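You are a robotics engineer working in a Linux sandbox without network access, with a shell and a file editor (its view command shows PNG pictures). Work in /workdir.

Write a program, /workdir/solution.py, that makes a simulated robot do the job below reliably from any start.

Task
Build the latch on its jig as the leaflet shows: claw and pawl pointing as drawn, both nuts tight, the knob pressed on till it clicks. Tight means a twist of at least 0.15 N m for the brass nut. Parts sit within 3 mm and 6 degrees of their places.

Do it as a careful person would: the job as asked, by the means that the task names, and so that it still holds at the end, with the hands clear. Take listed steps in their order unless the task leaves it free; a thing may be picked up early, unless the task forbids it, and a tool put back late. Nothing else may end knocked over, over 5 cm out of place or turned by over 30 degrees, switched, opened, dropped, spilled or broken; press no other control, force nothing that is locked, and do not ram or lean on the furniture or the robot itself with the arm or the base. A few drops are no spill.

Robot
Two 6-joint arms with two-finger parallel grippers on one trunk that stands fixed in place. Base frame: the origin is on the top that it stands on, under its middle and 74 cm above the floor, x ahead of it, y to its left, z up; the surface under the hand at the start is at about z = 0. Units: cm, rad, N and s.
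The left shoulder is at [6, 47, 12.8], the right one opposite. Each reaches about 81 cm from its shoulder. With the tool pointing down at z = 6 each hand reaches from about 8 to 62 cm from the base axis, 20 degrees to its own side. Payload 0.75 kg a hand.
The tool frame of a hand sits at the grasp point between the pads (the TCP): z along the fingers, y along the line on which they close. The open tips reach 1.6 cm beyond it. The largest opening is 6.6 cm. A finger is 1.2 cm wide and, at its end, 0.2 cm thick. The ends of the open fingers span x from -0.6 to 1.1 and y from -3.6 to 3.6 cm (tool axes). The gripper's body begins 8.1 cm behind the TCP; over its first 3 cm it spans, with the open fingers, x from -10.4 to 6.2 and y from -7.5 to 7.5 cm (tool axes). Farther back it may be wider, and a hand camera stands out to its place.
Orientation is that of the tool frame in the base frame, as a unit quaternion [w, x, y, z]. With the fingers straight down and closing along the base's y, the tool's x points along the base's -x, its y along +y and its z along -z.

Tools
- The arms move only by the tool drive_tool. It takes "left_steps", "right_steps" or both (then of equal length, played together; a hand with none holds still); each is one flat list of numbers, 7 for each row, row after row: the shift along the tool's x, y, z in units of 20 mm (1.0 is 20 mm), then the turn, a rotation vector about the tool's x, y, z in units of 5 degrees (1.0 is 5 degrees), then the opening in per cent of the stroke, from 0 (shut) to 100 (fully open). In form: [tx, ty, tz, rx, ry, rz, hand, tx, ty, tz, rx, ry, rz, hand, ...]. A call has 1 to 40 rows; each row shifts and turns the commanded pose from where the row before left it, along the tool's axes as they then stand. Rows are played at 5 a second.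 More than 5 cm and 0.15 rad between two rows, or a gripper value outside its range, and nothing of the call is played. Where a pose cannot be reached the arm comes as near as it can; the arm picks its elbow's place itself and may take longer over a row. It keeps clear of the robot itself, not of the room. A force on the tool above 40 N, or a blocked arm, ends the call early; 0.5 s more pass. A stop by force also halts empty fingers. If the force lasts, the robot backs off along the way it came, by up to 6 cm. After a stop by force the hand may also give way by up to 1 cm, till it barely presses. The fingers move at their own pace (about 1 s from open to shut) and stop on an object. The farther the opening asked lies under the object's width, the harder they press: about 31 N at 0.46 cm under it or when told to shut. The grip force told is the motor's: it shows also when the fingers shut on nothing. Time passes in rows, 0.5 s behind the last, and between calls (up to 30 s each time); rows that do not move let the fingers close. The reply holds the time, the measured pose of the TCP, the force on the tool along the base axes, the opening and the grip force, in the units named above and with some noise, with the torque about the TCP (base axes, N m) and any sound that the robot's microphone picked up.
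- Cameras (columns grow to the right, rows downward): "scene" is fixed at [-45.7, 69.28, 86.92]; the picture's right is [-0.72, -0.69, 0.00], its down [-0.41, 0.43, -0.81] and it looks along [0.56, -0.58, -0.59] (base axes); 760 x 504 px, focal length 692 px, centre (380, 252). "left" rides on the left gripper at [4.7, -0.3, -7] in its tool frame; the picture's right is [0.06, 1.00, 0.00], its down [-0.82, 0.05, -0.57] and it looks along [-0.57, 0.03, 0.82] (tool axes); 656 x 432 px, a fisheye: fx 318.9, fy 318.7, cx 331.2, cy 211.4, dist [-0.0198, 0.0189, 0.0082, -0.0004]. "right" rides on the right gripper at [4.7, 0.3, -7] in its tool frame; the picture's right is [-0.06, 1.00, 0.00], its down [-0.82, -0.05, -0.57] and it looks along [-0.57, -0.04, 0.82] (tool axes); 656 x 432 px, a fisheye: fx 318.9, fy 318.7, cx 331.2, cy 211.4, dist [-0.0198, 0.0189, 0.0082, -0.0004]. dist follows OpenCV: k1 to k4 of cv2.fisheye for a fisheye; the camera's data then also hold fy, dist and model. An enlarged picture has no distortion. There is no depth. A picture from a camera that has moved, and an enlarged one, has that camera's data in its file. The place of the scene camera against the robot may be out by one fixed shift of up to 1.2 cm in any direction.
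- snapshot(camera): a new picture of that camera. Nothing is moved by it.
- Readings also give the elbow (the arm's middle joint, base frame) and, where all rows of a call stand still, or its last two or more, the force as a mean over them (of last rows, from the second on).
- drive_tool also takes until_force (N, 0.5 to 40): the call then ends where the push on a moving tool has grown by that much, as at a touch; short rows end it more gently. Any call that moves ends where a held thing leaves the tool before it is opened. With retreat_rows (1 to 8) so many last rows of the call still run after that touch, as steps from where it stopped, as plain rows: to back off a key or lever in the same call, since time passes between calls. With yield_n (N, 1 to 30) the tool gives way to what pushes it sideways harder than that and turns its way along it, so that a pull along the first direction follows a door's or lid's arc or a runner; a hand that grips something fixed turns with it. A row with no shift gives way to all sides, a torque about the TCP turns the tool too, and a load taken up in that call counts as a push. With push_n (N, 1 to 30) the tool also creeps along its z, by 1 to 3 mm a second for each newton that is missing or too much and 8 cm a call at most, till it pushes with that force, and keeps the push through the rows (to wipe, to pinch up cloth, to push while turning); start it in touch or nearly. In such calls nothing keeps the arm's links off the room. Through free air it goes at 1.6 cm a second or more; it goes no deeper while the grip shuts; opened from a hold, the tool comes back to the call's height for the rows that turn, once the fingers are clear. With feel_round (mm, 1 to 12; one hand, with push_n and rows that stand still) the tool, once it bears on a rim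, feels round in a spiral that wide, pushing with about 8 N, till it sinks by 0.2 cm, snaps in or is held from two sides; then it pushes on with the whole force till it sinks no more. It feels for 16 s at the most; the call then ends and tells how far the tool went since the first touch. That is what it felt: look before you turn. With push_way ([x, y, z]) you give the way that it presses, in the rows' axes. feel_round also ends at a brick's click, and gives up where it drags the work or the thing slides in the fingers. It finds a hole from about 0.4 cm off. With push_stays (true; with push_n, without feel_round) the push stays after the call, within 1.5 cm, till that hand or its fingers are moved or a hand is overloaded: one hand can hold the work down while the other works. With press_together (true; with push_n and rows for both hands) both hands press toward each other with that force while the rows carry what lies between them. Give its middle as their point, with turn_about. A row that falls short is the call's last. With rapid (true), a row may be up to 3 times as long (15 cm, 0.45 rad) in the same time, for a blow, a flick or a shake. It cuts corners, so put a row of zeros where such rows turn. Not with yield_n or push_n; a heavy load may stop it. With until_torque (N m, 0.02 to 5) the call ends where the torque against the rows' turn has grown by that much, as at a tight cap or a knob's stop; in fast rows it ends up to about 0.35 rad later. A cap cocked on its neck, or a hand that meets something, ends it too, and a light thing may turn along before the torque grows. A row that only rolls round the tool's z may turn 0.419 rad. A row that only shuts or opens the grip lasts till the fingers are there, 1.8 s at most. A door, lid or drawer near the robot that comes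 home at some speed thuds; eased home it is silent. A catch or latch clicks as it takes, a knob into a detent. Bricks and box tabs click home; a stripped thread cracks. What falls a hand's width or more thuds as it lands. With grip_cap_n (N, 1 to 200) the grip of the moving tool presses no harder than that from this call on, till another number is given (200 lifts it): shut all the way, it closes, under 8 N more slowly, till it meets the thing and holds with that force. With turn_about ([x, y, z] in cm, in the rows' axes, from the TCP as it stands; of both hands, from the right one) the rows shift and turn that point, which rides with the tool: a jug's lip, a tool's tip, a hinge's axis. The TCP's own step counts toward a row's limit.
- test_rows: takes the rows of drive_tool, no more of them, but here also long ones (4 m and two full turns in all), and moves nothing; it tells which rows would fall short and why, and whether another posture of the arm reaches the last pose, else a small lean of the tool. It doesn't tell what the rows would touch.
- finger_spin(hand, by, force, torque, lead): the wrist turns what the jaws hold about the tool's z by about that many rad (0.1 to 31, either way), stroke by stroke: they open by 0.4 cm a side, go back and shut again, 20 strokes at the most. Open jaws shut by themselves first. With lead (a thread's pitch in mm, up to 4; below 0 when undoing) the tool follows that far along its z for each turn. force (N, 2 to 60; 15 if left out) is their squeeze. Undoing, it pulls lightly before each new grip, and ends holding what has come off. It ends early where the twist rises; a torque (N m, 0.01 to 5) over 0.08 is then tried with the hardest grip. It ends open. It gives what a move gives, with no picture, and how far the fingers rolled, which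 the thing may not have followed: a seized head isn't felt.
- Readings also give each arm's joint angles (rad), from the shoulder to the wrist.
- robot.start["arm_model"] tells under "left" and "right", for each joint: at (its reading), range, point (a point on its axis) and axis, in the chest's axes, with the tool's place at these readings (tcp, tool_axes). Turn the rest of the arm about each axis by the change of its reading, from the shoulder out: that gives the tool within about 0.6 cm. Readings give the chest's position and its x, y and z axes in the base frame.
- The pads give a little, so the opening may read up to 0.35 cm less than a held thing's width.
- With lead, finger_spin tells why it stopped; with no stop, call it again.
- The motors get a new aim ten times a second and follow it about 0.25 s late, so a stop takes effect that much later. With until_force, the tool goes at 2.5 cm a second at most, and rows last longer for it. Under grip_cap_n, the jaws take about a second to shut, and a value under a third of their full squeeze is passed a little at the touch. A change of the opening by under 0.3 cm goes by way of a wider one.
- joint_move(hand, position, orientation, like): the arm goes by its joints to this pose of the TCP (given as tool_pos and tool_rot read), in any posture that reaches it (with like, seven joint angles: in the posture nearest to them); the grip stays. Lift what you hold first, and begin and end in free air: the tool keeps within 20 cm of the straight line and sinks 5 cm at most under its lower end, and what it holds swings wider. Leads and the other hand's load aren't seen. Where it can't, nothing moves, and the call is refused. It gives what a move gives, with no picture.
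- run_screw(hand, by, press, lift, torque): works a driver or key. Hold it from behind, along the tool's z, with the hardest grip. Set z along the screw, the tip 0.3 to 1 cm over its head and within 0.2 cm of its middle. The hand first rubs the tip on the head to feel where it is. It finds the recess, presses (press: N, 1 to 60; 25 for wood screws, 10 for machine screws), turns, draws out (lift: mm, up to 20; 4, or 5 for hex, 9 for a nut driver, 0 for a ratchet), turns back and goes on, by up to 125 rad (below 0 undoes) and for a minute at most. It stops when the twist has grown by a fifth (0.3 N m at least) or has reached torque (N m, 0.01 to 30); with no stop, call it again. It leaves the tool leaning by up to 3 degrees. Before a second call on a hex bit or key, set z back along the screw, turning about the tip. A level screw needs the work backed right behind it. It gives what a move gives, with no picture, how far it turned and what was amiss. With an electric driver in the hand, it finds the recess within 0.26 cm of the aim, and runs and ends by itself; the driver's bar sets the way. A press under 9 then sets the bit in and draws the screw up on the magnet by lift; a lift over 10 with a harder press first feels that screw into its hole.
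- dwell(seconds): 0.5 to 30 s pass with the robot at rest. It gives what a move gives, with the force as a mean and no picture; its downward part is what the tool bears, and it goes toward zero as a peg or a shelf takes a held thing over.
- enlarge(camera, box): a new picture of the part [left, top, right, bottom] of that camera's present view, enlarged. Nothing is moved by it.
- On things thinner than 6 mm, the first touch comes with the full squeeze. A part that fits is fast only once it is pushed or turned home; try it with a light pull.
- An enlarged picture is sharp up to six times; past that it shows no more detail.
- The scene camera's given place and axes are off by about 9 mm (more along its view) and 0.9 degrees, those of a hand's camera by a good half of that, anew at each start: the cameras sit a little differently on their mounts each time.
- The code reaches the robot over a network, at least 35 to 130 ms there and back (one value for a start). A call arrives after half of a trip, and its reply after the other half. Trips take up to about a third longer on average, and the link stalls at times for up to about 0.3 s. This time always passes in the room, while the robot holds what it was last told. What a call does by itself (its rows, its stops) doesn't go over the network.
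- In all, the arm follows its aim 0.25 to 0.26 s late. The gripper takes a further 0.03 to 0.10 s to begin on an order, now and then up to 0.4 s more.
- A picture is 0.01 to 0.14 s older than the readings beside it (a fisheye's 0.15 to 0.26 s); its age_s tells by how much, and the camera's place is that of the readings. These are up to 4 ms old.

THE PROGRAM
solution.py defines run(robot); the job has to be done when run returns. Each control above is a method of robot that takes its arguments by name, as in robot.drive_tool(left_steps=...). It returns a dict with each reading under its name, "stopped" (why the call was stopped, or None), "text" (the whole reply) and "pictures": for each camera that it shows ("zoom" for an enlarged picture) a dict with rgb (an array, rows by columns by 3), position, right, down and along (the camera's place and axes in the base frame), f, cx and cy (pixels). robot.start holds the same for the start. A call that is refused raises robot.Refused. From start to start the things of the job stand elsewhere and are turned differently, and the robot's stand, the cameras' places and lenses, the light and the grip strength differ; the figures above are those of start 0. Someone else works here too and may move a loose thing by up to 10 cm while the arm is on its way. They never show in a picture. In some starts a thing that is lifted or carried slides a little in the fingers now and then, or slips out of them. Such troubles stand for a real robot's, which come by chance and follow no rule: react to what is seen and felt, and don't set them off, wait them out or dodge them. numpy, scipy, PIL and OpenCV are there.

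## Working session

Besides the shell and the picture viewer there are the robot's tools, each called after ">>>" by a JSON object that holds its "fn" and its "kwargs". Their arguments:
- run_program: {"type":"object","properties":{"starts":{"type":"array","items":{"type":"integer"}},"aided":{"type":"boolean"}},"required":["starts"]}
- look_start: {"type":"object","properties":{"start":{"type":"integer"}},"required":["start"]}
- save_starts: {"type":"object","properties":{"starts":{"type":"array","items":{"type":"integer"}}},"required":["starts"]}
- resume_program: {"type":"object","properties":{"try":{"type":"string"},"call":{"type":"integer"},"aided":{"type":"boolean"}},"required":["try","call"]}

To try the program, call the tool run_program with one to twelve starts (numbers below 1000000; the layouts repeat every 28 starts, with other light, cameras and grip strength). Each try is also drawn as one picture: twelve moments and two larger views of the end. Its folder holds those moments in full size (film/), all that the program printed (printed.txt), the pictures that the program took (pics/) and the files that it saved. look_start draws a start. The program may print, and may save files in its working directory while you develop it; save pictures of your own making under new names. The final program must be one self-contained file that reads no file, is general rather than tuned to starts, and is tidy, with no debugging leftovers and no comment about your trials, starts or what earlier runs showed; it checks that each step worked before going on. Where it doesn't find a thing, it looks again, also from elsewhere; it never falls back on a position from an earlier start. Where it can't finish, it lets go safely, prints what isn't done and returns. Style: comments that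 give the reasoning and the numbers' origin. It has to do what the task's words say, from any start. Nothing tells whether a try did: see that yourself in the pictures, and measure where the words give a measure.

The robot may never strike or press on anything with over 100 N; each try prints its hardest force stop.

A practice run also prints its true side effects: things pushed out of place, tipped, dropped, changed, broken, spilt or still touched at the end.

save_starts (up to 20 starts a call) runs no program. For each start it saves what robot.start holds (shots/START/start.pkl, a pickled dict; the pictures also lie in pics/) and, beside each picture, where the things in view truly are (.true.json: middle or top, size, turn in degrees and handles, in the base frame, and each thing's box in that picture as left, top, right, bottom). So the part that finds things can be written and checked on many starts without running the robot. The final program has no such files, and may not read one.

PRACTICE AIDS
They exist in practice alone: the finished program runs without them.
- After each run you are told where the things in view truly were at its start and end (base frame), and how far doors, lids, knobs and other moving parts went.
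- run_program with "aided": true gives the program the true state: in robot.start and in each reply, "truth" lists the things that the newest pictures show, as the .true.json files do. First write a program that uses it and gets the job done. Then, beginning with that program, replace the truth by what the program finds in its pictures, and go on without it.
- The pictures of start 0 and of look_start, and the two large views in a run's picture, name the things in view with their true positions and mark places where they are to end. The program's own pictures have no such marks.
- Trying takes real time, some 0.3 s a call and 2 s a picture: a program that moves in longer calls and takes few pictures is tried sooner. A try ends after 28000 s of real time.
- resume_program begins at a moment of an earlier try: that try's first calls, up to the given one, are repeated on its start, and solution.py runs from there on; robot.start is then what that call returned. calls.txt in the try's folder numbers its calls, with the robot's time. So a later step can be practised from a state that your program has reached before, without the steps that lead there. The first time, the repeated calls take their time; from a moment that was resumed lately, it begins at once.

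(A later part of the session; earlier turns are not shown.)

```bash
cd /workdir && ls && wc -l src/*.py && ls dev runs | head -120
```

```text
__pycache__
dev
mk.sh
old
pics
runs
shots
solution.py
src
start0
view
   222 src/a_geom.py
   101 src/b_shapes.py
   276 src/c_view.py
   289 src/d_arm.py
   136 src/e_filter.py
   152 src/f_room.py
   250 src/g_find.py
   177 src/h_plan.py
   126 src/i_hands.py
   443 src/j_job.py
  2172 total
dev:
a1.py
an1.py
an2.py
an3.py
an4.py
an5.py
an6.py
an7.py
ba.py
ba1.py
ba2.py
ba3.py
ba4.py
ba5.py
base0.py
cal_fit.pkl
exp10.py
exp11.py
exp2.py
exp3.py
exp4.py
exp5.py
exp6.py
exp7.py
exp8.py
exp9.py
f1.py
f2.py
f3.py
full.py
lf.py
log.py
m1.py
m2.py
m3.py
m4.py
mv.py
q1.py
q2.py
q3.py
q4.py
r1.py
rect.py
sv.py
t1.py
t2.py
t3.py
t4.py
t5.py
t6.py
t7.py
t8.py
u.py
vis.py

runs:
002_start1
004_start1
005_start1
006_start1
006_start2
006_start3
007_start1
008_start0
008_start11
008_start3
008_start4
008_start6
008_start9
009_start0
009_start3
009_start4
010_start0
010_start6
011_start10
011_start13
011_start14
011_start2
011_start20
011_start21
011_start23
011_start3
011_start4
011_start5
011_start7
011_start9
012_start0
012_start11
012_start12
012_start15
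012_start17
012_start26
012_start6
012_start8
013_start12
013_start6
014_start6
015_start6
015_start7
015_start9
016_start10
016_start12
016_start17
016_start26
016_start3
016_start6
017_start12
018_start12
019_start10
020_start12
021_start0
021_start1
021_start10
021_start14
021_start2
021_start20
021_start4
021_start5
021_start6
```

```bash
cd /workdir && cat src/h_plan.py
```

```text
# ----------------------------------------------------------------------------------------------
# Choosing a hand and a grip that suit both where a part lies and where it goes.
# ----------------------------------------------------------------------------------------------
STANDOFF = 45.0  # the hand comes in and leaves along its own axis over this distance
SPARE = 12.0     # the fingers open this much wider than the part


class Grip(NamedTuple):
    T: np.ndarray  # the tool's pose in the part's frame
    width: float
    cost: float


class Plan(NamedTuple):
    cost: float
    arm: Arm
    grip: Grip
    goal: np.ndarray


def pinches(face, low, width, angles, pitches=(0, 10, 20, 30, 40, -10, -20, -30)):
    """Grips from above a frame of the part, with the fingertips down at that height in it.

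    At angle 0 they close along the frame's y. A negative pitch brings the camera down towards the work.
    """
    grips = []
    for angle, pitch in itertools.product(angles, pitches):
        G = turn('z', angle) @ turn('y', pitch) @ DOWN
        x, y, _ = apply(G, (3.8, 0, TIP - 3))  # the middle of the pads' ends
        lowest = apply(G, [(-1.2, 0, TIP), (8.8, 0, TIP)])[:, 2].min()
        grips.append(Grip(face @ shift(-x, -y, low - lowest) @ G, width, (pitch / (30 if pitch > 0 else 20)) ** 2))
    return grips


def coaxial(low, width):
    """Grips whose axis is that of a round part, to turn it or to press it."""
    return [Grip(shift(0, 0, low + TIP) @ turn('z', angle) @ DOWN, width, 0.0) for angle in range(0, 360, 15)]


GRIPS = {
    'bolt': pinches(np.eye(4), HEAD + 3.5, 10.8, range(0, 360, 15)),
    'bracket': pinches(FLANGE @ turn('x', -90) @ shift(-2.5, -1.2, 0), 5.5, 2.4, (0, 180)),
    'pawl': pinches(shift(-9, 15, 0), 1.2, 20.5, (-54, 126)),
    'claw': pinches(shift(0.5, -22, 0), 1.2, 33.8, (-95.4, 84.6)),
    'strap': pinches(np.eye(4), -2.0, 19.0, (0, 180))  # or less deep, where the table is right under it
    + [grip._replace(cost=grip.cost + 2) for grip in pinches(np.eye(4), 0.5, 19.0, (0, 180))],
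    'nut': pinches(np.eye(4), 3.0, 20.5, range(0, 360, 15)),
    'knob': pinches(np.eye(4), 14.0, 18.0, range(0, 360, 15)),
}
FITTING_GRIPS = GRIPS | {'nut': coaxial(2.5, 20.5)}
# These would not fit in on the jig, but they may free a lever that lies awkwardly.
GRIPS['pawl'] = GRIPS['pawl'] + pinches(shift(15, 1, 0), 1.2, 18.0, (0, 180))
GRIPS['claw'] = GRIPS['claw'] + pinches(shift(2, -3.6, 0), 1.2, 23.7, (0, 180))
# How high over its place a part is before it can be moved sideways, and the fingers once they have left it.
RISE = {'bolt': 35.0, 'bracket': 39.0, 'pawl': 36.0, 'claw': 36.0, 'strap': 28.0, 'nut': 22.0, 'knob': 22.0}
# Where a toppled part can be pinched: a point of it, the angle (any, if it is round) and the width.
CROSSWISE = {
    'bolt': [((0, 0, 16), None, 10.8), ((0, 0, 4), None, 21.9)],
    'nut': [((0, 0, 8), None, 20.5)], 'knob': [((0, 0, 19.5), None, 18.2)],
    'pawl': [((15, 1, 4.2), 0, 18.0), ((-9, 15, 4.2), -54, 20.5)],
    'claw': [((0.5, -22, 4.2), 84.6, 33.8), ((2, -3.6, 4.2), 0, 23.7)],
}
STEEP = (40, -50)  # the hand can lean this far, either way, with its fingertips at the table
# A toppled part may be let go leaning so far, well short of its balance: it then falls the right way up.
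LEANS = {'bolt': (11, 20), 'nut': (0, 10, 20), 'knob': (4, 12), 'pawl': (60, 65, 70), 'claw': (65, 70, 75)}


def twins(kind, step=15):
    """The turns about its own axis that leave a part as it was."""
    return np.arange(0, 360, KINDS[kind].period or step)


def lying_at(thing, T, spot, angles=range(0, 360, 45)):
    """Poses of the thing, leaning as at T and turned by these angles, on the table at that spot."""
    centred = shift(*-apply(T, thing.shape.middle()) * (1, 1, 0)) @ thing.shape.grounded(T)
    return [shift(*spot) @ turn('z', angle) @ centred for angle in angles]


def crosswise_grips(thing, pinch, pitches):
    """Grips from above for a toppled part, as deep as what it lies on allows."""
    point, angle, width = pinch
    if angle is None:
        angle = math.degrees(math.atan2(thing.T[2, 1], thing.T[2, 0]))
    frame = shift(*point) @ turn('z', angle)
    x, y, z, height = (thing.shape.grounded(thing.T) @ frame)[2]
    low = max(-5.5, 1.2 + abs(y) * (width + SPARE) / 2 - height)
    grips = pinches(frame @ turn('y', math.degrees(math.atan2(x, z))), low, width, (0, 180), pitches)
    return [grip for grip in grips  # those for which no wider piece of the part is in the way
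            if finger_gap(np.insert(apply(inv(grip.T), thing.dots), 3, 0, axis=1), width + 3, width + SPARE) > 0]


class Planner(Finder):
    def effort(self, arm, T, grip, obstacles, rise, least=0.0):
        """How awkward it is to hold a part that is at T, to lift it and to leave it; inf if that cannot be."""
        tool, postures = T @ grip.T, []
        tips = [(x, y * (grip.width + SPARE) / 2, TIP) for x in (-1.2, 8.8) for y in (-1, 1)]
        if apply(tool, tips)[:, 2].min() < least - 1:
            return math.inf
        for P in (raised(tool, rise), tool @ shift(0, 0, -rise), tool):
            postures.append(arm.joints_for(P, slack=-least / 30))
            if postures[-1] is None:
                return math.inf
        obstacles = obstacles[np.linalg.norm(obstacles[:, :3] - tool[:3, 3], axis=1) < 350]
        gap = min(self.gap(arm, q, obstacles, grip.width, grip.width + SPARE) for q in postures)
        if gap < least or np.abs(np.diff(postures, axis=0)).max() > 1:
            return math.inf
        to_limits = np.minimum(postures - LOWEST, HIGHEST - postures).min(0)
        stretch = max(1.2 - postures[-1][2], 0)  # a stretched arm sags and sticks more
        setbacks = sum(2 * math.exp(-(np.linalg.norm(postures[-1] - q) / 0.4) ** 2) for q in arm.setbacks)
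        return 3 / (gap - least + 1) + 8 * (np.maximum(0.3 - to_limits, 0) ** 2).sum() + stretch + setbacks

    def plan(self, thing, T, goals, grips, arms=None):
        """The best way to take the thing from T to one of the goals, which are (cost, pose) pairs, or None."""
        best = Plan(math.inf, None, None, None)
        for arm in arms or self.arms:
            obstacles = self.obstacles(arm, ignore=[thing], parked=True)
            for grip in sorted(grips, key=lambda grip: grip.cost):
                if grip.cost >= best.cost:
                    break
                pick = grip.cost + self.effort(arm, T, grip, obstacles, STANDOFF)
                for cost, goal in goals:
                    if pick + cost < best.cost:
                        cost += pick + self.effort(arm, goal, grip, obstacles, RISE[thing.kind])
                        tools = [P @ grip.T @ shift(0, 0, -back) for P in (T, goal) for back in (0, STANDOFF)]
                        if cost < best.cost and all(self.permitted(arm, tool) for tool in tools):
                            best = Plan(cost, arm, grip, goal)
        return best if best.arm else None

    def free_spots(self, thing):
        """Places for the thing's middle with room for the fingers round it, the handiest for both arms first."""
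        spots = np.insert(np.mgrid[130:460:25, -300:301:25].reshape(2, -1).T, 2, 0.0, axis=1)
        balls = np.vstack([self.obstacles(arm, ignore=[thing], parked=True) for arm in self.arms])
        balls = balls[balls[:, 2] - balls[:, 3] < 60]
        room = (cdist(spots[:, :2], balls[:, :2]) - balls[:, 3]).min(1) - thing.shape.radius()
        for jig in self.known('jig'):
            room[np.linalg.norm(spots - jig.T[:3, 3], axis=1) < 90] = 0
        reach = cdist(spots, [arm.shoulder for arm in self.arms]).max(1)
        order = np.argsort(reach - 4 * np.minimum(room, 45))
        return spots[order][room[order] > 15]

    def plan_to_table(self, thing, stops, grips):
        """The best move to one of the three handiest places that will do; stops(place) gives its goals."""
        plans = (self.plan(thing, thing.T, stops(spot), grips) for spot in self.free_spots(thing)[:90:3])
        return min(itertools.islice(filter(None, plans), 3), key=lambda plan: plan.cost, default=None)

    def plan_relay(self, thing, goals):
        """A first move to a free place on the table, from where the thing can be taken to one of the goals."""
        def stops(spot):
            poses = lying_at(thing, np.eye(4), spot, np.arange(0, KINDS[thing.kind].period or 1, 45))
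            onward = [(self.plan(thing, T, goals, FITTING_GRIPS[thing.kind]), T) for T in poses]
            return [(plan.cost, T @ turn('z', angle)) for plan, T in onward if plan for angle in twins(thing.kind, 60)]

        return self.plan_to_table(thing, stops, GRIPS[thing.kind])

    def plan_righting(self, thing):
        """A move that turns a toppled part up: the hand takes it leaning one way and leaves it leaning the other.

        If it does not lie suitably for that, a move that lays it so.
        """
        steep = [crosswise_grips(thing, pinch, STEEP) for pinch in CROSSWISE[thing.kind]]
        for grips in filter(None, steep):
            leaning = [(lean, untwist(np.r_[0, 0, 0, way * math.radians(lean) * grips[0].T[:3, 1]]))
                       for lean in LEANS[thing.kind] for way in (1, -1)]
            plan = self.plan_to_table(thing, lambda spot: [
                (lean / 10, goal) for lean, T in leaning for goal in lying_at(thing, T, spot, range(0, 360, 30))], grips)
            if plan:
                return plan

        def stops(spot):
            poses = lying_at(thing, thing.shape.resting(thing.T), spot)
            onward = [(self.plan(thing, T, [(0.0, T)], steep[0]), T) for T in poses]
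            return [(plan.cost, T) for plan, T in onward if plan]

        grips = [grip for pinch in CROSSWISE[thing.kind] for grip in crosswise_grips(thing, pinch, range(-40, 41, 10))]
        return self.plan_to_table(thing, stops, grips)
```

```bash
cd /workdir && cat src/j_job.py
```

```text
# ----------------------------------------------------------------------------------------------
# The latch, in the leaflet's order.
# ----------------------------------------------------------------------------------------------
BOLT_TIPS = POCKET_FLOOR + BOLT_LENGTH
LEVER_LEVEL = JIG_TOP + SHEET
NUT_LEVEL = LEVER_LEVEL + LEVER + STRAP
THREAD = 7.6  # a nut slips over the bolt's end down to this height over its seat; six turns do the rest
TIGHT = 0.15  # N m


class Step(NamedTuple):
    name: str
    kind: str
    seat: np.ndarray  # the part's place on the jig
    entry: float      # how far over its place it meets the pocket or the pins
    pins: tuple = ()  # the steps that put in what it goes over
    drop: float = 0.0  # it is let go this far over its place


def seat(x, y, z, degrees=0.0):
    return shift(x, y, z) @ turn('z', degrees)


STEPS = [
    Step('left bolt', 'bolt', seat(*PIVOTS[0], POCKET_FLOOR), JIG_TOP - POCKET_FLOOR),
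    Step('right bolt', 'bolt', seat(*PIVOTS[1], POCKET_FLOOR), JIG_TOP - POCKET_FLOOR),
    Step('bracket', 'bracket', seat(0, 0, JIG_TOP), BOLT_TIPS - JIG_TOP, ('left bolt', 'right bolt')),
    Step('pawl', 'pawl', seat(*PIVOTS[0], LEVER_LEVEL, -0.8), BOLT_TIPS - LEVER_LEVEL, ('left bolt',)),
    Step('claw', 'claw', seat(*PIVOTS[1], LEVER_LEVEL), BOLT_TIPS - LEVER_LEVEL, ('right bolt',)),
    Step('strap', 'strap', seat(0, 0, LEVER_LEVEL + LEVER, 5.87), BOLT_TIPS - LEVER_LEVEL - LEVER,
         ('left bolt', 'right bolt'), drop=3.0),
    Step('left nut', 'nut', seat(*PIVOTS[0], NUT_LEVEL), BOLT_TIPS - NUT_LEVEL, ('left bolt',), drop=THREAD),
    Step('right nut', 'nut', seat(*PIVOTS[1], NUT_LEVEL), BOLT_TIPS - NUT_LEVEL, ('right bolt',), drop=THREAD),
    Step('knob', 'knob', seat(*PIVOTS[0] + PIN, LEVER_LEVEL + LEVER), PIN_TOP - LEVER, ('pawl',)),
]
# The middles of each part's holes (of a bolt's head), and how far off they may be as they go down.
HOLES = {kind: [(0, 0, 0)] for kind in GRIPS} | {
    'bracket': np.insert(PIVOTS, 2, 0, axis=1), 'strap': [(-34.2, 0, 0), (34.2, 0, 0)]}
CATCH = {'bolt': 0.5, 'bracket': 1.4, 'pawl': 1.3, 'claw': 1.3, 'strap': 1.0, 'nut': 1.0, 'knob': 0.6}
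FASTENING_GRIPS = {'nut': coaxial(8, 20.5), 'knob': GRIPS['knob']}


class Builder(Hands):
    def __init__(self, robot):
        super().__init__(robot)
        self.fitted, self.last_seen = {}, np.array([300.0, 0, 0])

    def place_of(self, step):
        """The part's place on the jig, going by where the tips of its pins are seen to be."""
        pins = [self.fitted.get(name) for name in step.pins]
        if not pins or None in pins:
            return step.seat
        tips = np.array([apply(pin.local, (*PIN, PIN_TOP) if pin.kind == 'pawl' else (0, 0, BOLT_LENGTH))
                         for pin in pins])
        degrees = yaw_of(step.seat)
        if len(pins) == 2:
            degrees += math.degrees(math.atan2(*(tips[1] - tips[0])[1::-1]) - math.atan2(*PIVOTS[1][::-1]))
        return seat(*tips.mean(0)[:2], step.seat[2, 3], degrees)

    def goals(self, step):
        """The poses in which the part may be let go, with their costs."""
        place = self.jig.T @ raised(self.place_of(step), step.drop)
        goals = [(0.0, place @ turn('z', angle)) for angle in twins(step.kind)]
        if step.kind == 'bracket':
            # Its flange leans the hand towards the leaflet; tipping it forwards gives the hand room.
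            goals += [(degrees / 6, raised(place, 6) @ turn('x', degrees)) for degrees in (6, 12)]
        return goals

    def loose(self, kind):
        return [thing for thing in self.known(kind) if thing not in self.fitted.values()]

    def relay(self, thing, step):
        """Move a part to a free place on the table, from where it can be fitted."""
        plan = self.plan_righting(thing) if thing.toppled() else self.plan_relay(thing, self.goals(step))
        if not plan:
            raise Trouble(f'no grip is free for the {step.kind}')
        note('RELAY', step.name, plan.arm.side, plan.cost, plan.grip.cost, plan.goal[:3, 3], tilt_of(thing.T), tilt_of(plan.goal))
        self.pick(thing, plan.arm, plan.grip)
        self.set_down(plan.arm, plan.goal)

    def fetch(self, step):
        """Take up a part for this step, by way of a free place on the table if no one grip will do."""
        for _ in range(4):
            things = self.loose(step.kind)
            if not things:
                raise Trouble(f'the {step.name} is not to be found')
            # One that lies on the jig is in the way, so it comes first.
            things = [thing for thing in things if np.linalg.norm(thing.middle() - self.jig.middle()) < 70] or things
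            plans = [(self.plan(thing, thing.T, self.goals(step), FITTING_GRIPS[step.kind]), thing) for thing in things]
            direct = [pair for pair in plans if pair[0]]
            if direct:
                plan, thing = min(direct, key=lambda pair: pair[0].cost)
                note('PLAN', step.name, plan.arm.side, plan.cost, plan.grip.cost, tilt_of(plan.goal))
                self.last_seen = thing.middle()
                self.pick(thing, plan.arm, plan.grip)
                return plan
            self.relay(things[0], step)
        raise Trouble(f'no grip suits the {step.kind}')

    def heights(self, thing, step):
        """How far each of the part's holes is over its place."""
        return apply(inv(self.jig.T) @ thing.T, HOLES[step.kind])[:, 2] - step.seat[2, 3]

    @staticmethod
    def lower(arm, tool, heights, entry):
        """Go down to the tool's pose by way of these heights; stop and ease off if the part is held back."""
        for height in heights:
            arm.follow(arm.line(raised(tool, height), 2), rest=1)
            behind = apart(arm.T, raised(tool, height), FINGERTIPS)[:, 2].mean()
            note('down', height, apart(arm.T, raised(tool, height), FINGERTIPS).mean(0), arm.force)
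            if behind > 3:
                return arm.follow(arm.line(raised(tool, height + behind), 4), rest=1)
            if height < entry - 4:
                arm.learn_lag(0.3)

    def insert(self, step, plan):
        """Put the held part into its pocket or over its pins.

        The joints stick and slip by about as much as the fit allows, so this is tried till it goes in.
        The part is lifted for each new try: dragged over the rim, it would swing in the fingers.
        """
        arm, thing = plan.arm, plan.arm.load
        variant = inv(self.jig.T @ self.place_of(step)) @ plan.goal
        entry = step.entry - variant[2, 3]
        around = [self.jig] + [self.fitted[name] for name in step.pins]

        def tool(height=0.0):
            return raised(self.jig.T @ self.place_of(step) @ variant, height) @ inv(thing.local)

        def lined_up(catch):
            for mm in (5, 3.5, 2.5, 1.5):
                if not self.creep(arm, tool(entry), [mm]):
                    return False
                miss = apart(arm.T @ thing.local, tool() @ thing.local, HOLES[step.kind])[:, :2]
                note('miss', np.linalg.norm(miss, axis=1))
                if mm < 3 and np.linalg.norm(miss, axis=1).max() < catch:
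                    return True
            return False

        def goes_in():
            # Short steps lead past the entry. A part that has missed it swings up in the fingers with
            # hardly any force, so on a long way down there is a look in between.
            first = [height for height in entry - np.array([0, 2, 4.5, 7.5]) if height > 1]
            then = list(np.linspace(first[-1], 0, math.ceil(first[-1] / 6) + 1)[1:])
            for heights in [first, then] if first[-1] > 8 else [first + then]:
                self.lower(arm, tool(), heights, entry)
                self.check_load(arm, [self.jig], touched=True)
                note('heights', self.heights(thing, step))
                if self.heights(thing, step).max() > step.entry - 3.5:
                    return False
            return True

        self.travel(arm, arm.joints_for(tool(entry + 14), slack=0.09))
        self.check_load(arm, around)
        for attempt in range(12):
            self.creep(arm, tool(entry), (9.5, 7))
            self.check_load(arm, around)
            if lined_up(CATCH[step.kind] + 0.15 * attempt) and goes_in():
                return
            arm.follow(arm.line(tool(entry + 12), 5))
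        raise Trouble(f'the {step.name} does not go in')

    def settle(self, step, thing):
        """From now on expect the part on the jig, in its place."""
        angle = min(twins(step.kind), key=lambda a: abs(wrap(yaw_of(thing.local) - yaw_of(step.seat) - a)))
        self.filter.put(thing, self.jig, self.place_of(step) @ turn('z', angle), (1, 1, 1.5), (2, 2, 3))

    def sits_right(self, step, thing):
        aside = apart(thing.local, step.seat, np.mean(HOLES[step.kind], axis=0))[:2]
        note('INSPECT', step.name, aside, self.heights(thing, step), tilt_of(thing.local), wrap(yaw_of(thing.local) - yaw_of(step.seat), KINDS[step.kind].period or 1e-9))
        return np.abs(self.heights(thing, step)).max() < 2.5 and np.linalg.norm(aside) < 4 and tilt_of(thing.local) < 5

    # --- The nuts

    def over_nut(self, step, arm):
        """The tool on the bolt's axis, turned as it is. Its tips are 7.5 mm over the strap, clear of the hook."""
        axis = self.jig.T @ self.place_of(step) @ shift(0, 0, 7.5 + TIP)
        return axis @ turn('z', yaw_of(inv(axis) @ arm.pose_at(arm.wanted) @ DOWN)) @ DOWN

    def free_roll(self, step, arm, nut):
        """From which angle of the last joint to which the open hand can turn clockwise round the nut."""
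        obstacles, ends = self.obstacles(arm, ignore=[nut, self.fitted['strap']] + self.known('bolt')), []
        *posture, spin = arm.line(self.over_nut(step, arm), 50)[-1]
        for limit in arm.sign[5] * np.array([-2.75, 2.55]):  # short of its range, to leave room for tightening
            angles = np.linspace(spin, limit, 20)
            free = [self.gap(arm, np.r_[posture, angle], obstacles, 19, 29) > 0 for angle in angles[1:]]
            ends.append(angles[(free + [False]).index(False)])
        return ends

    def grip_anew(self, step, arm, angle, aside):
        """Let go of the nut, turn the wrist back to that angle and take the nut again, so far along the pads."""
        arm.set_opening(30)
        for _ in range(3):
            arm.follow(arm.line(raised(self.over_nut(step, arm) @ shift(-aside, 0, 0), 11), 6))
            arm.roll(angle)
            tool = self.over_nut(step, arm) @ shift(-aside, 0, 0)
            self.creep(arm, tool, (6, 2.5, 0))
            if np.abs(apart(arm.T, tool, FINGERTIPS)).max() < 2.7:
                break
        arm.set_opening(0)
        if not 16 < arm.opening < 23:
            arm.set_opening(30)
            raise Trouble(f'the fingers did not close well on the {step.name}')

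    @staticmethod
    def tighten(arm):
        """Turn on in small steps till it is ample or the pads slip; returns the most twist (N m) that the nut bore.

        How much the pads can twist rises and falls as the knurl passes under them, once in 45 degrees.
        """
        most = 0.0
        with contextlib.suppress(Trouble):  # the pads may roll off the nut, or the wrist give up
            for _ in range(18):
                arm.roll(arm.wanted[5] + 0.05 * arm.sign[5], step=0.026, rest=2)
                twisting = -arm.torque @ arm.T[:3, 2] - 0.08  # the wrist's own friction is in the reading
                most = max(most, twisting)
                note('tighten', arm.torque, arm.force, arm.q[5], arm.opening)
                if most > 2 * TIGHT or (most > 1.3 * TIGHT and twisting < most):
                    break
        return most

    def screw_on(self, step, arm):
        """Run the nut down stroke by stroke. The wrist alone turns, so the hand stays over the bolt."""
        nut, arm.load = arm.load, None
        self.filter.hand_over(nut, self.jig)
        self.filter.loosen(nut, (0.3, 0.3, THREAD / 2), 0.5)
        back, ahead = self.free_roll(step, arm, nut)
        note('ROLL', back, ahead, arm.wanted[5])
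        if abs(ahead - back) < 1:
            raise Trouble(f'the hand has no room to turn the {step.name}')
        for _ in range(math.ceil(55 / abs(ahead - back)) + 2):  # 55 rad are half as much again as the thread has
            self.grip_anew(step, arm, back, 1)
            try:
                arm.roll(ahead, until_torque=TIGHT)
                note('stroke', arm.torque, arm.force, arm.opening)
            except Stopped:
                # For the hard turn the nut has to sit in the middle of the pads, not at the tool's axis.
                self.grip_anew(step, arm, np.clip(arm.q[5], *sorted((back, ahead - 0.6 * arm.sign[5]))), 3)
                if self.tighten(arm) > 1.3 * TIGHT:
                    return arm.set_opening(30)
        raise Trouble(f'the {step.name} does not get tight')

    # --- The knob

    def press_on(self, arm):
        """Press harder by stages till the knob clicks. That takes some 10 N; the arm stops itself at 40."""
        for push in range(2, 40, 3):
            if any(each.clicked for each in self.arms) or arm.force[2] > 30:
                break
            arm.follow([arm.wanted], push=push, rest=2)
            note('push', push, arm.force, arm.clicked)
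        arm.follow([arm.wanted], rest=1)
        if not any(each.clicked for each in self.arms):
            raise Trouble('the knob does not click')

    # --- Step by step

    def on_its_pin(self, step):
        """The loose part, if any, that is already on the way down to this step's place."""
        for thing in self.loose(step.kind):
            aside = apart(inv(self.jig.T) @ thing.T, step.seat, np.mean(HOLES[step.kind], axis=0))
            if np.linalg.norm(aside[:2]) < 4 and -4 < aside[2] < step.entry - 2:
                return thing
        return None

    def fit(self, step):
        thing = self.on_its_pin(step)
        if thing and step.kind in ('nut', 'knob'):
            # It may be fast already, and lifting it would lift the latch: go on from where it is.
            plan = self.plan(thing, thing.T, [(0.0, thing.T)], FASTENING_GRIPS[step.kind])
            if not plan:
                raise Trouble(f'no grip is free for the {step.name}')
            self.take_hold(thing, plan.arm, plan.grip)
        else:
            plan = self.fetch(step)
            for arm in self.arms:
                arm.clicked = False
            self.insert(step, plan)
        arm, thing = plan.arm, plan.arm.load
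        note('before release', twist(inv(self.jig.T @ step.seat) @ thing.T) * [1, 1, 1, 57.3, 57.3, 57.3])
        if step.kind == 'knob':
            self.press_on(arm)
        if step.kind == 'nut':
            self.screw_on(step, arm)
        else:
            self.let_go(arm, self.jig)
        self.settle(step, thing)
        self.back_out(arm, RISE[step.kind])
        if not (self.look(arm, thing, [self.jig], ASKEW) or self.look_again(thing, ASKEW)):
            raise Missing(thing)
        if not self.sits_right(step, thing):
            raise Trouble(f'the {step.name} does not sit right')
        self.fitted[step.name] = thing

    def look_in_place(self, lost):
        """A part that was lost over its place may have dropped into it."""
        step = next((step for step in STEPS if step.kind == lost.kind and step.name not in self.fitted), None)
        self.filter.hand_over(lost, self.jig)
        if step and np.linalg.norm(apart(lost.local, step.seat, np.mean(HOLES[step.kind], axis=0))[:2]) < 15:
            self.settle(step, lost)
            self.filter.loosen(lost, (0, 0, step.entry / 3), 0)
            if self.look_again(lost, ASKEW):
                self.things.append(lost)

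    def straighten(self, step):
        """Turn a lever about its bolt till it points as drawn, within half of the 6 degrees allowed."""
        lever = self.fitted[step.name]
        for _ in range(3):
            error = wrap(yaw_of(lever.local) - yaw_of(step.seat))
            if abs(error) < 3:
                return
            note('STRAIGHTEN', step.name, error)
            handle = self.fitted.get('knob', lever) if step.kind == 'pawl' else lever
            swing = lever.T @ turn('z', -error) @ inv(lever.T)
            plan = self.plan(handle, handle.T, [(0.0, swing @ handle.T)], FITTING_GRIPS[handle.kind])
            if not plan:
                break
            self.take_hold(handle, plan.arm, plan.grip)
            plan.arm.follow(plan.arm.line(swing @ plan.arm.pose_at(plan.arm.wanted), 1), rest=2)
            self.let_go(plan.arm, self.jig)
            self.back_out(plan.arm, RISE[handle.kind])
            self.settle(step, lever)
            self.filter.loosen(lever, 0.1, (0, 0, abs(error)), about=(0, 0, 0))
            self.look_again(lever, SWUNG)
        if abs(wrap(yaw_of(lever.local) - yaw_of(step.seat))) > 5:
            raise Trouble(f'the {step.name} does not point as drawn')

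    def clear_the_way(self):
        """Move the parts that the bracket's flange would put out of reach, while it is not on yet."""
        for step in STEPS[3:]:
            for thing in self.loose(step.kind):
                if np.linalg.norm(thing.middle() - self.jig.middle()) > 200:
                    continue
                (bracket,) = self.known('bracket')
                lying, bracket.local = bracket.local, self.jig.T @ STEPS[2].seat
                free = self.plan(thing, thing.T, [(0.0, thing.T)], GRIPS[step.kind])
                bracket.local = lying
                if not free:
                    self.relay(thing, step)

    def check(self):
        """A last look over the whole latch; the levers are free to turn, so they may have been nudged."""
        for step in STEPS:
            if step.kind in ('pawl', 'claw'):
                self.filter.loosen(self.fitted[step.name], 0.3, (0.3, 0.3, 3), about=(0, 0, 0))
                if not self.look_again(self.fitted[step.name], SWUNG):
                    raise Trouble(f'the {step.name} cannot be made out')
                self.straighten(step)
        wrong = [step.name for step in STEPS if not self.sits_right(step, self.fitted[step.name])]
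        if wrong:
            raise Trouble(f'out of place: {", ".join(wrong)}')

    @staticmethod
    def back_off(arm):
        """Go up from the work; an arm at full stretch has to draw in for that."""
        inwards = unit((arm.shoulder - arm.T[:3, 3]) * (1, 1, 0))
        for way in (40 * UP, 15 * UP, 25 * UP + 15 * inwards):
            if arm.T[2, 3] < 100:
                with contextlib.suppress(Trouble):
                    arm.forget_aim()
                    return arm.follow(arm.line(shift(*way) @ arm.T, 5), rest=2)

    def free_hands(self):
        """Get the hands empty and clear of the work."""
        for arm in self.arms:
            if arm.load and arm.load in self.fastened():
                self.let_go(arm, self.jig)
            elif not arm.load and arm.grip == 0:
                arm.set_opening(arm.opening + SPARE)
            self.back_off(arm)
            if arm.load:
                self.put_away(arm)

    def fastened(self):
        """The parts that must not be lifted."""
        return [*self.fitted.values()] + [self.on_its_pin(step) for step in STEPS if step.kind in ('nut', 'knob')]

    def recover(self, trouble):
        """Free the hands and find all parts again, so that a step can begin anew."""
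        note('RECOVER', repr(trouble))
        lost = trouble.thing if isinstance(trouble, Missing) else None
        for arm in self.arms:
            if not lost:
                arm.setbacks.append(arm.q)
            elif arm.load is lost:
                arm.load = None
                self.filter.hand_over(lost, None)
        if lost in self.things and lost not in self.fitted.values():
            self.last_seen = lost.middle()
            self.upset.add(lost.kind)
            self.free_hands()
            self.things.remove(lost)
            self.look_in_place(lost)
        self.free_hands()
        if self.jig:
            self.find_parts(self.last_seen)

    def persist(self, action, *arguments):
        trouble = None
        for _ in range(10):
            try:
                if trouble:
                    self.recover(trouble)
                return action(*arguments)
            except (Trouble, ValueError) as new:  # the latter is what a fit raises that breaks down
                trouble = new
        raise trouble

    def build(self):
        self.persist(self.get_bearings)
        checkpoint(self, 'bearings')
        with contextlib.suppress(Trouble):  # what cannot be moved now may yet be reached later
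            self.persist(self.clear_the_way)
        for step in STEPS:
            self.persist(self.fit, step)
            if step.kind == 'bracket':  # if it lay on its rest, that shows only now
                self.persist(self.survey, ['bracket rest'], self.last_seen)
            if step.kind in ('pawl', 'claw'):
                self.persist(self.straighten, step)
            checkpoint(self, step.name)
        self.persist(self.check)

    def withdraw(self):
        for arm in self.arms:
            with contextlib.suppress(Trouble):
                arm.load = None
                arm.set_opening(max(arm.opening + SPARE * (arm.grip == 0), 20))
                self.park(arm)


def run(robot):
    builder = Builder(robot)
    try:
        builder.build()
    except Exception as trouble:  # whatever it was, the hands must end up empty and clear
        note('FAILED', trouble)
        left = [step.name for step in STEPS if step.name not in builder.fitted]
        print(f'Not done: {trouble}. Not fitted: {", ".join(left) or "nothing"}.')
        with contextlib.suppress(Trouble):
            builder.free_hands()
    builder.withdraw()
```

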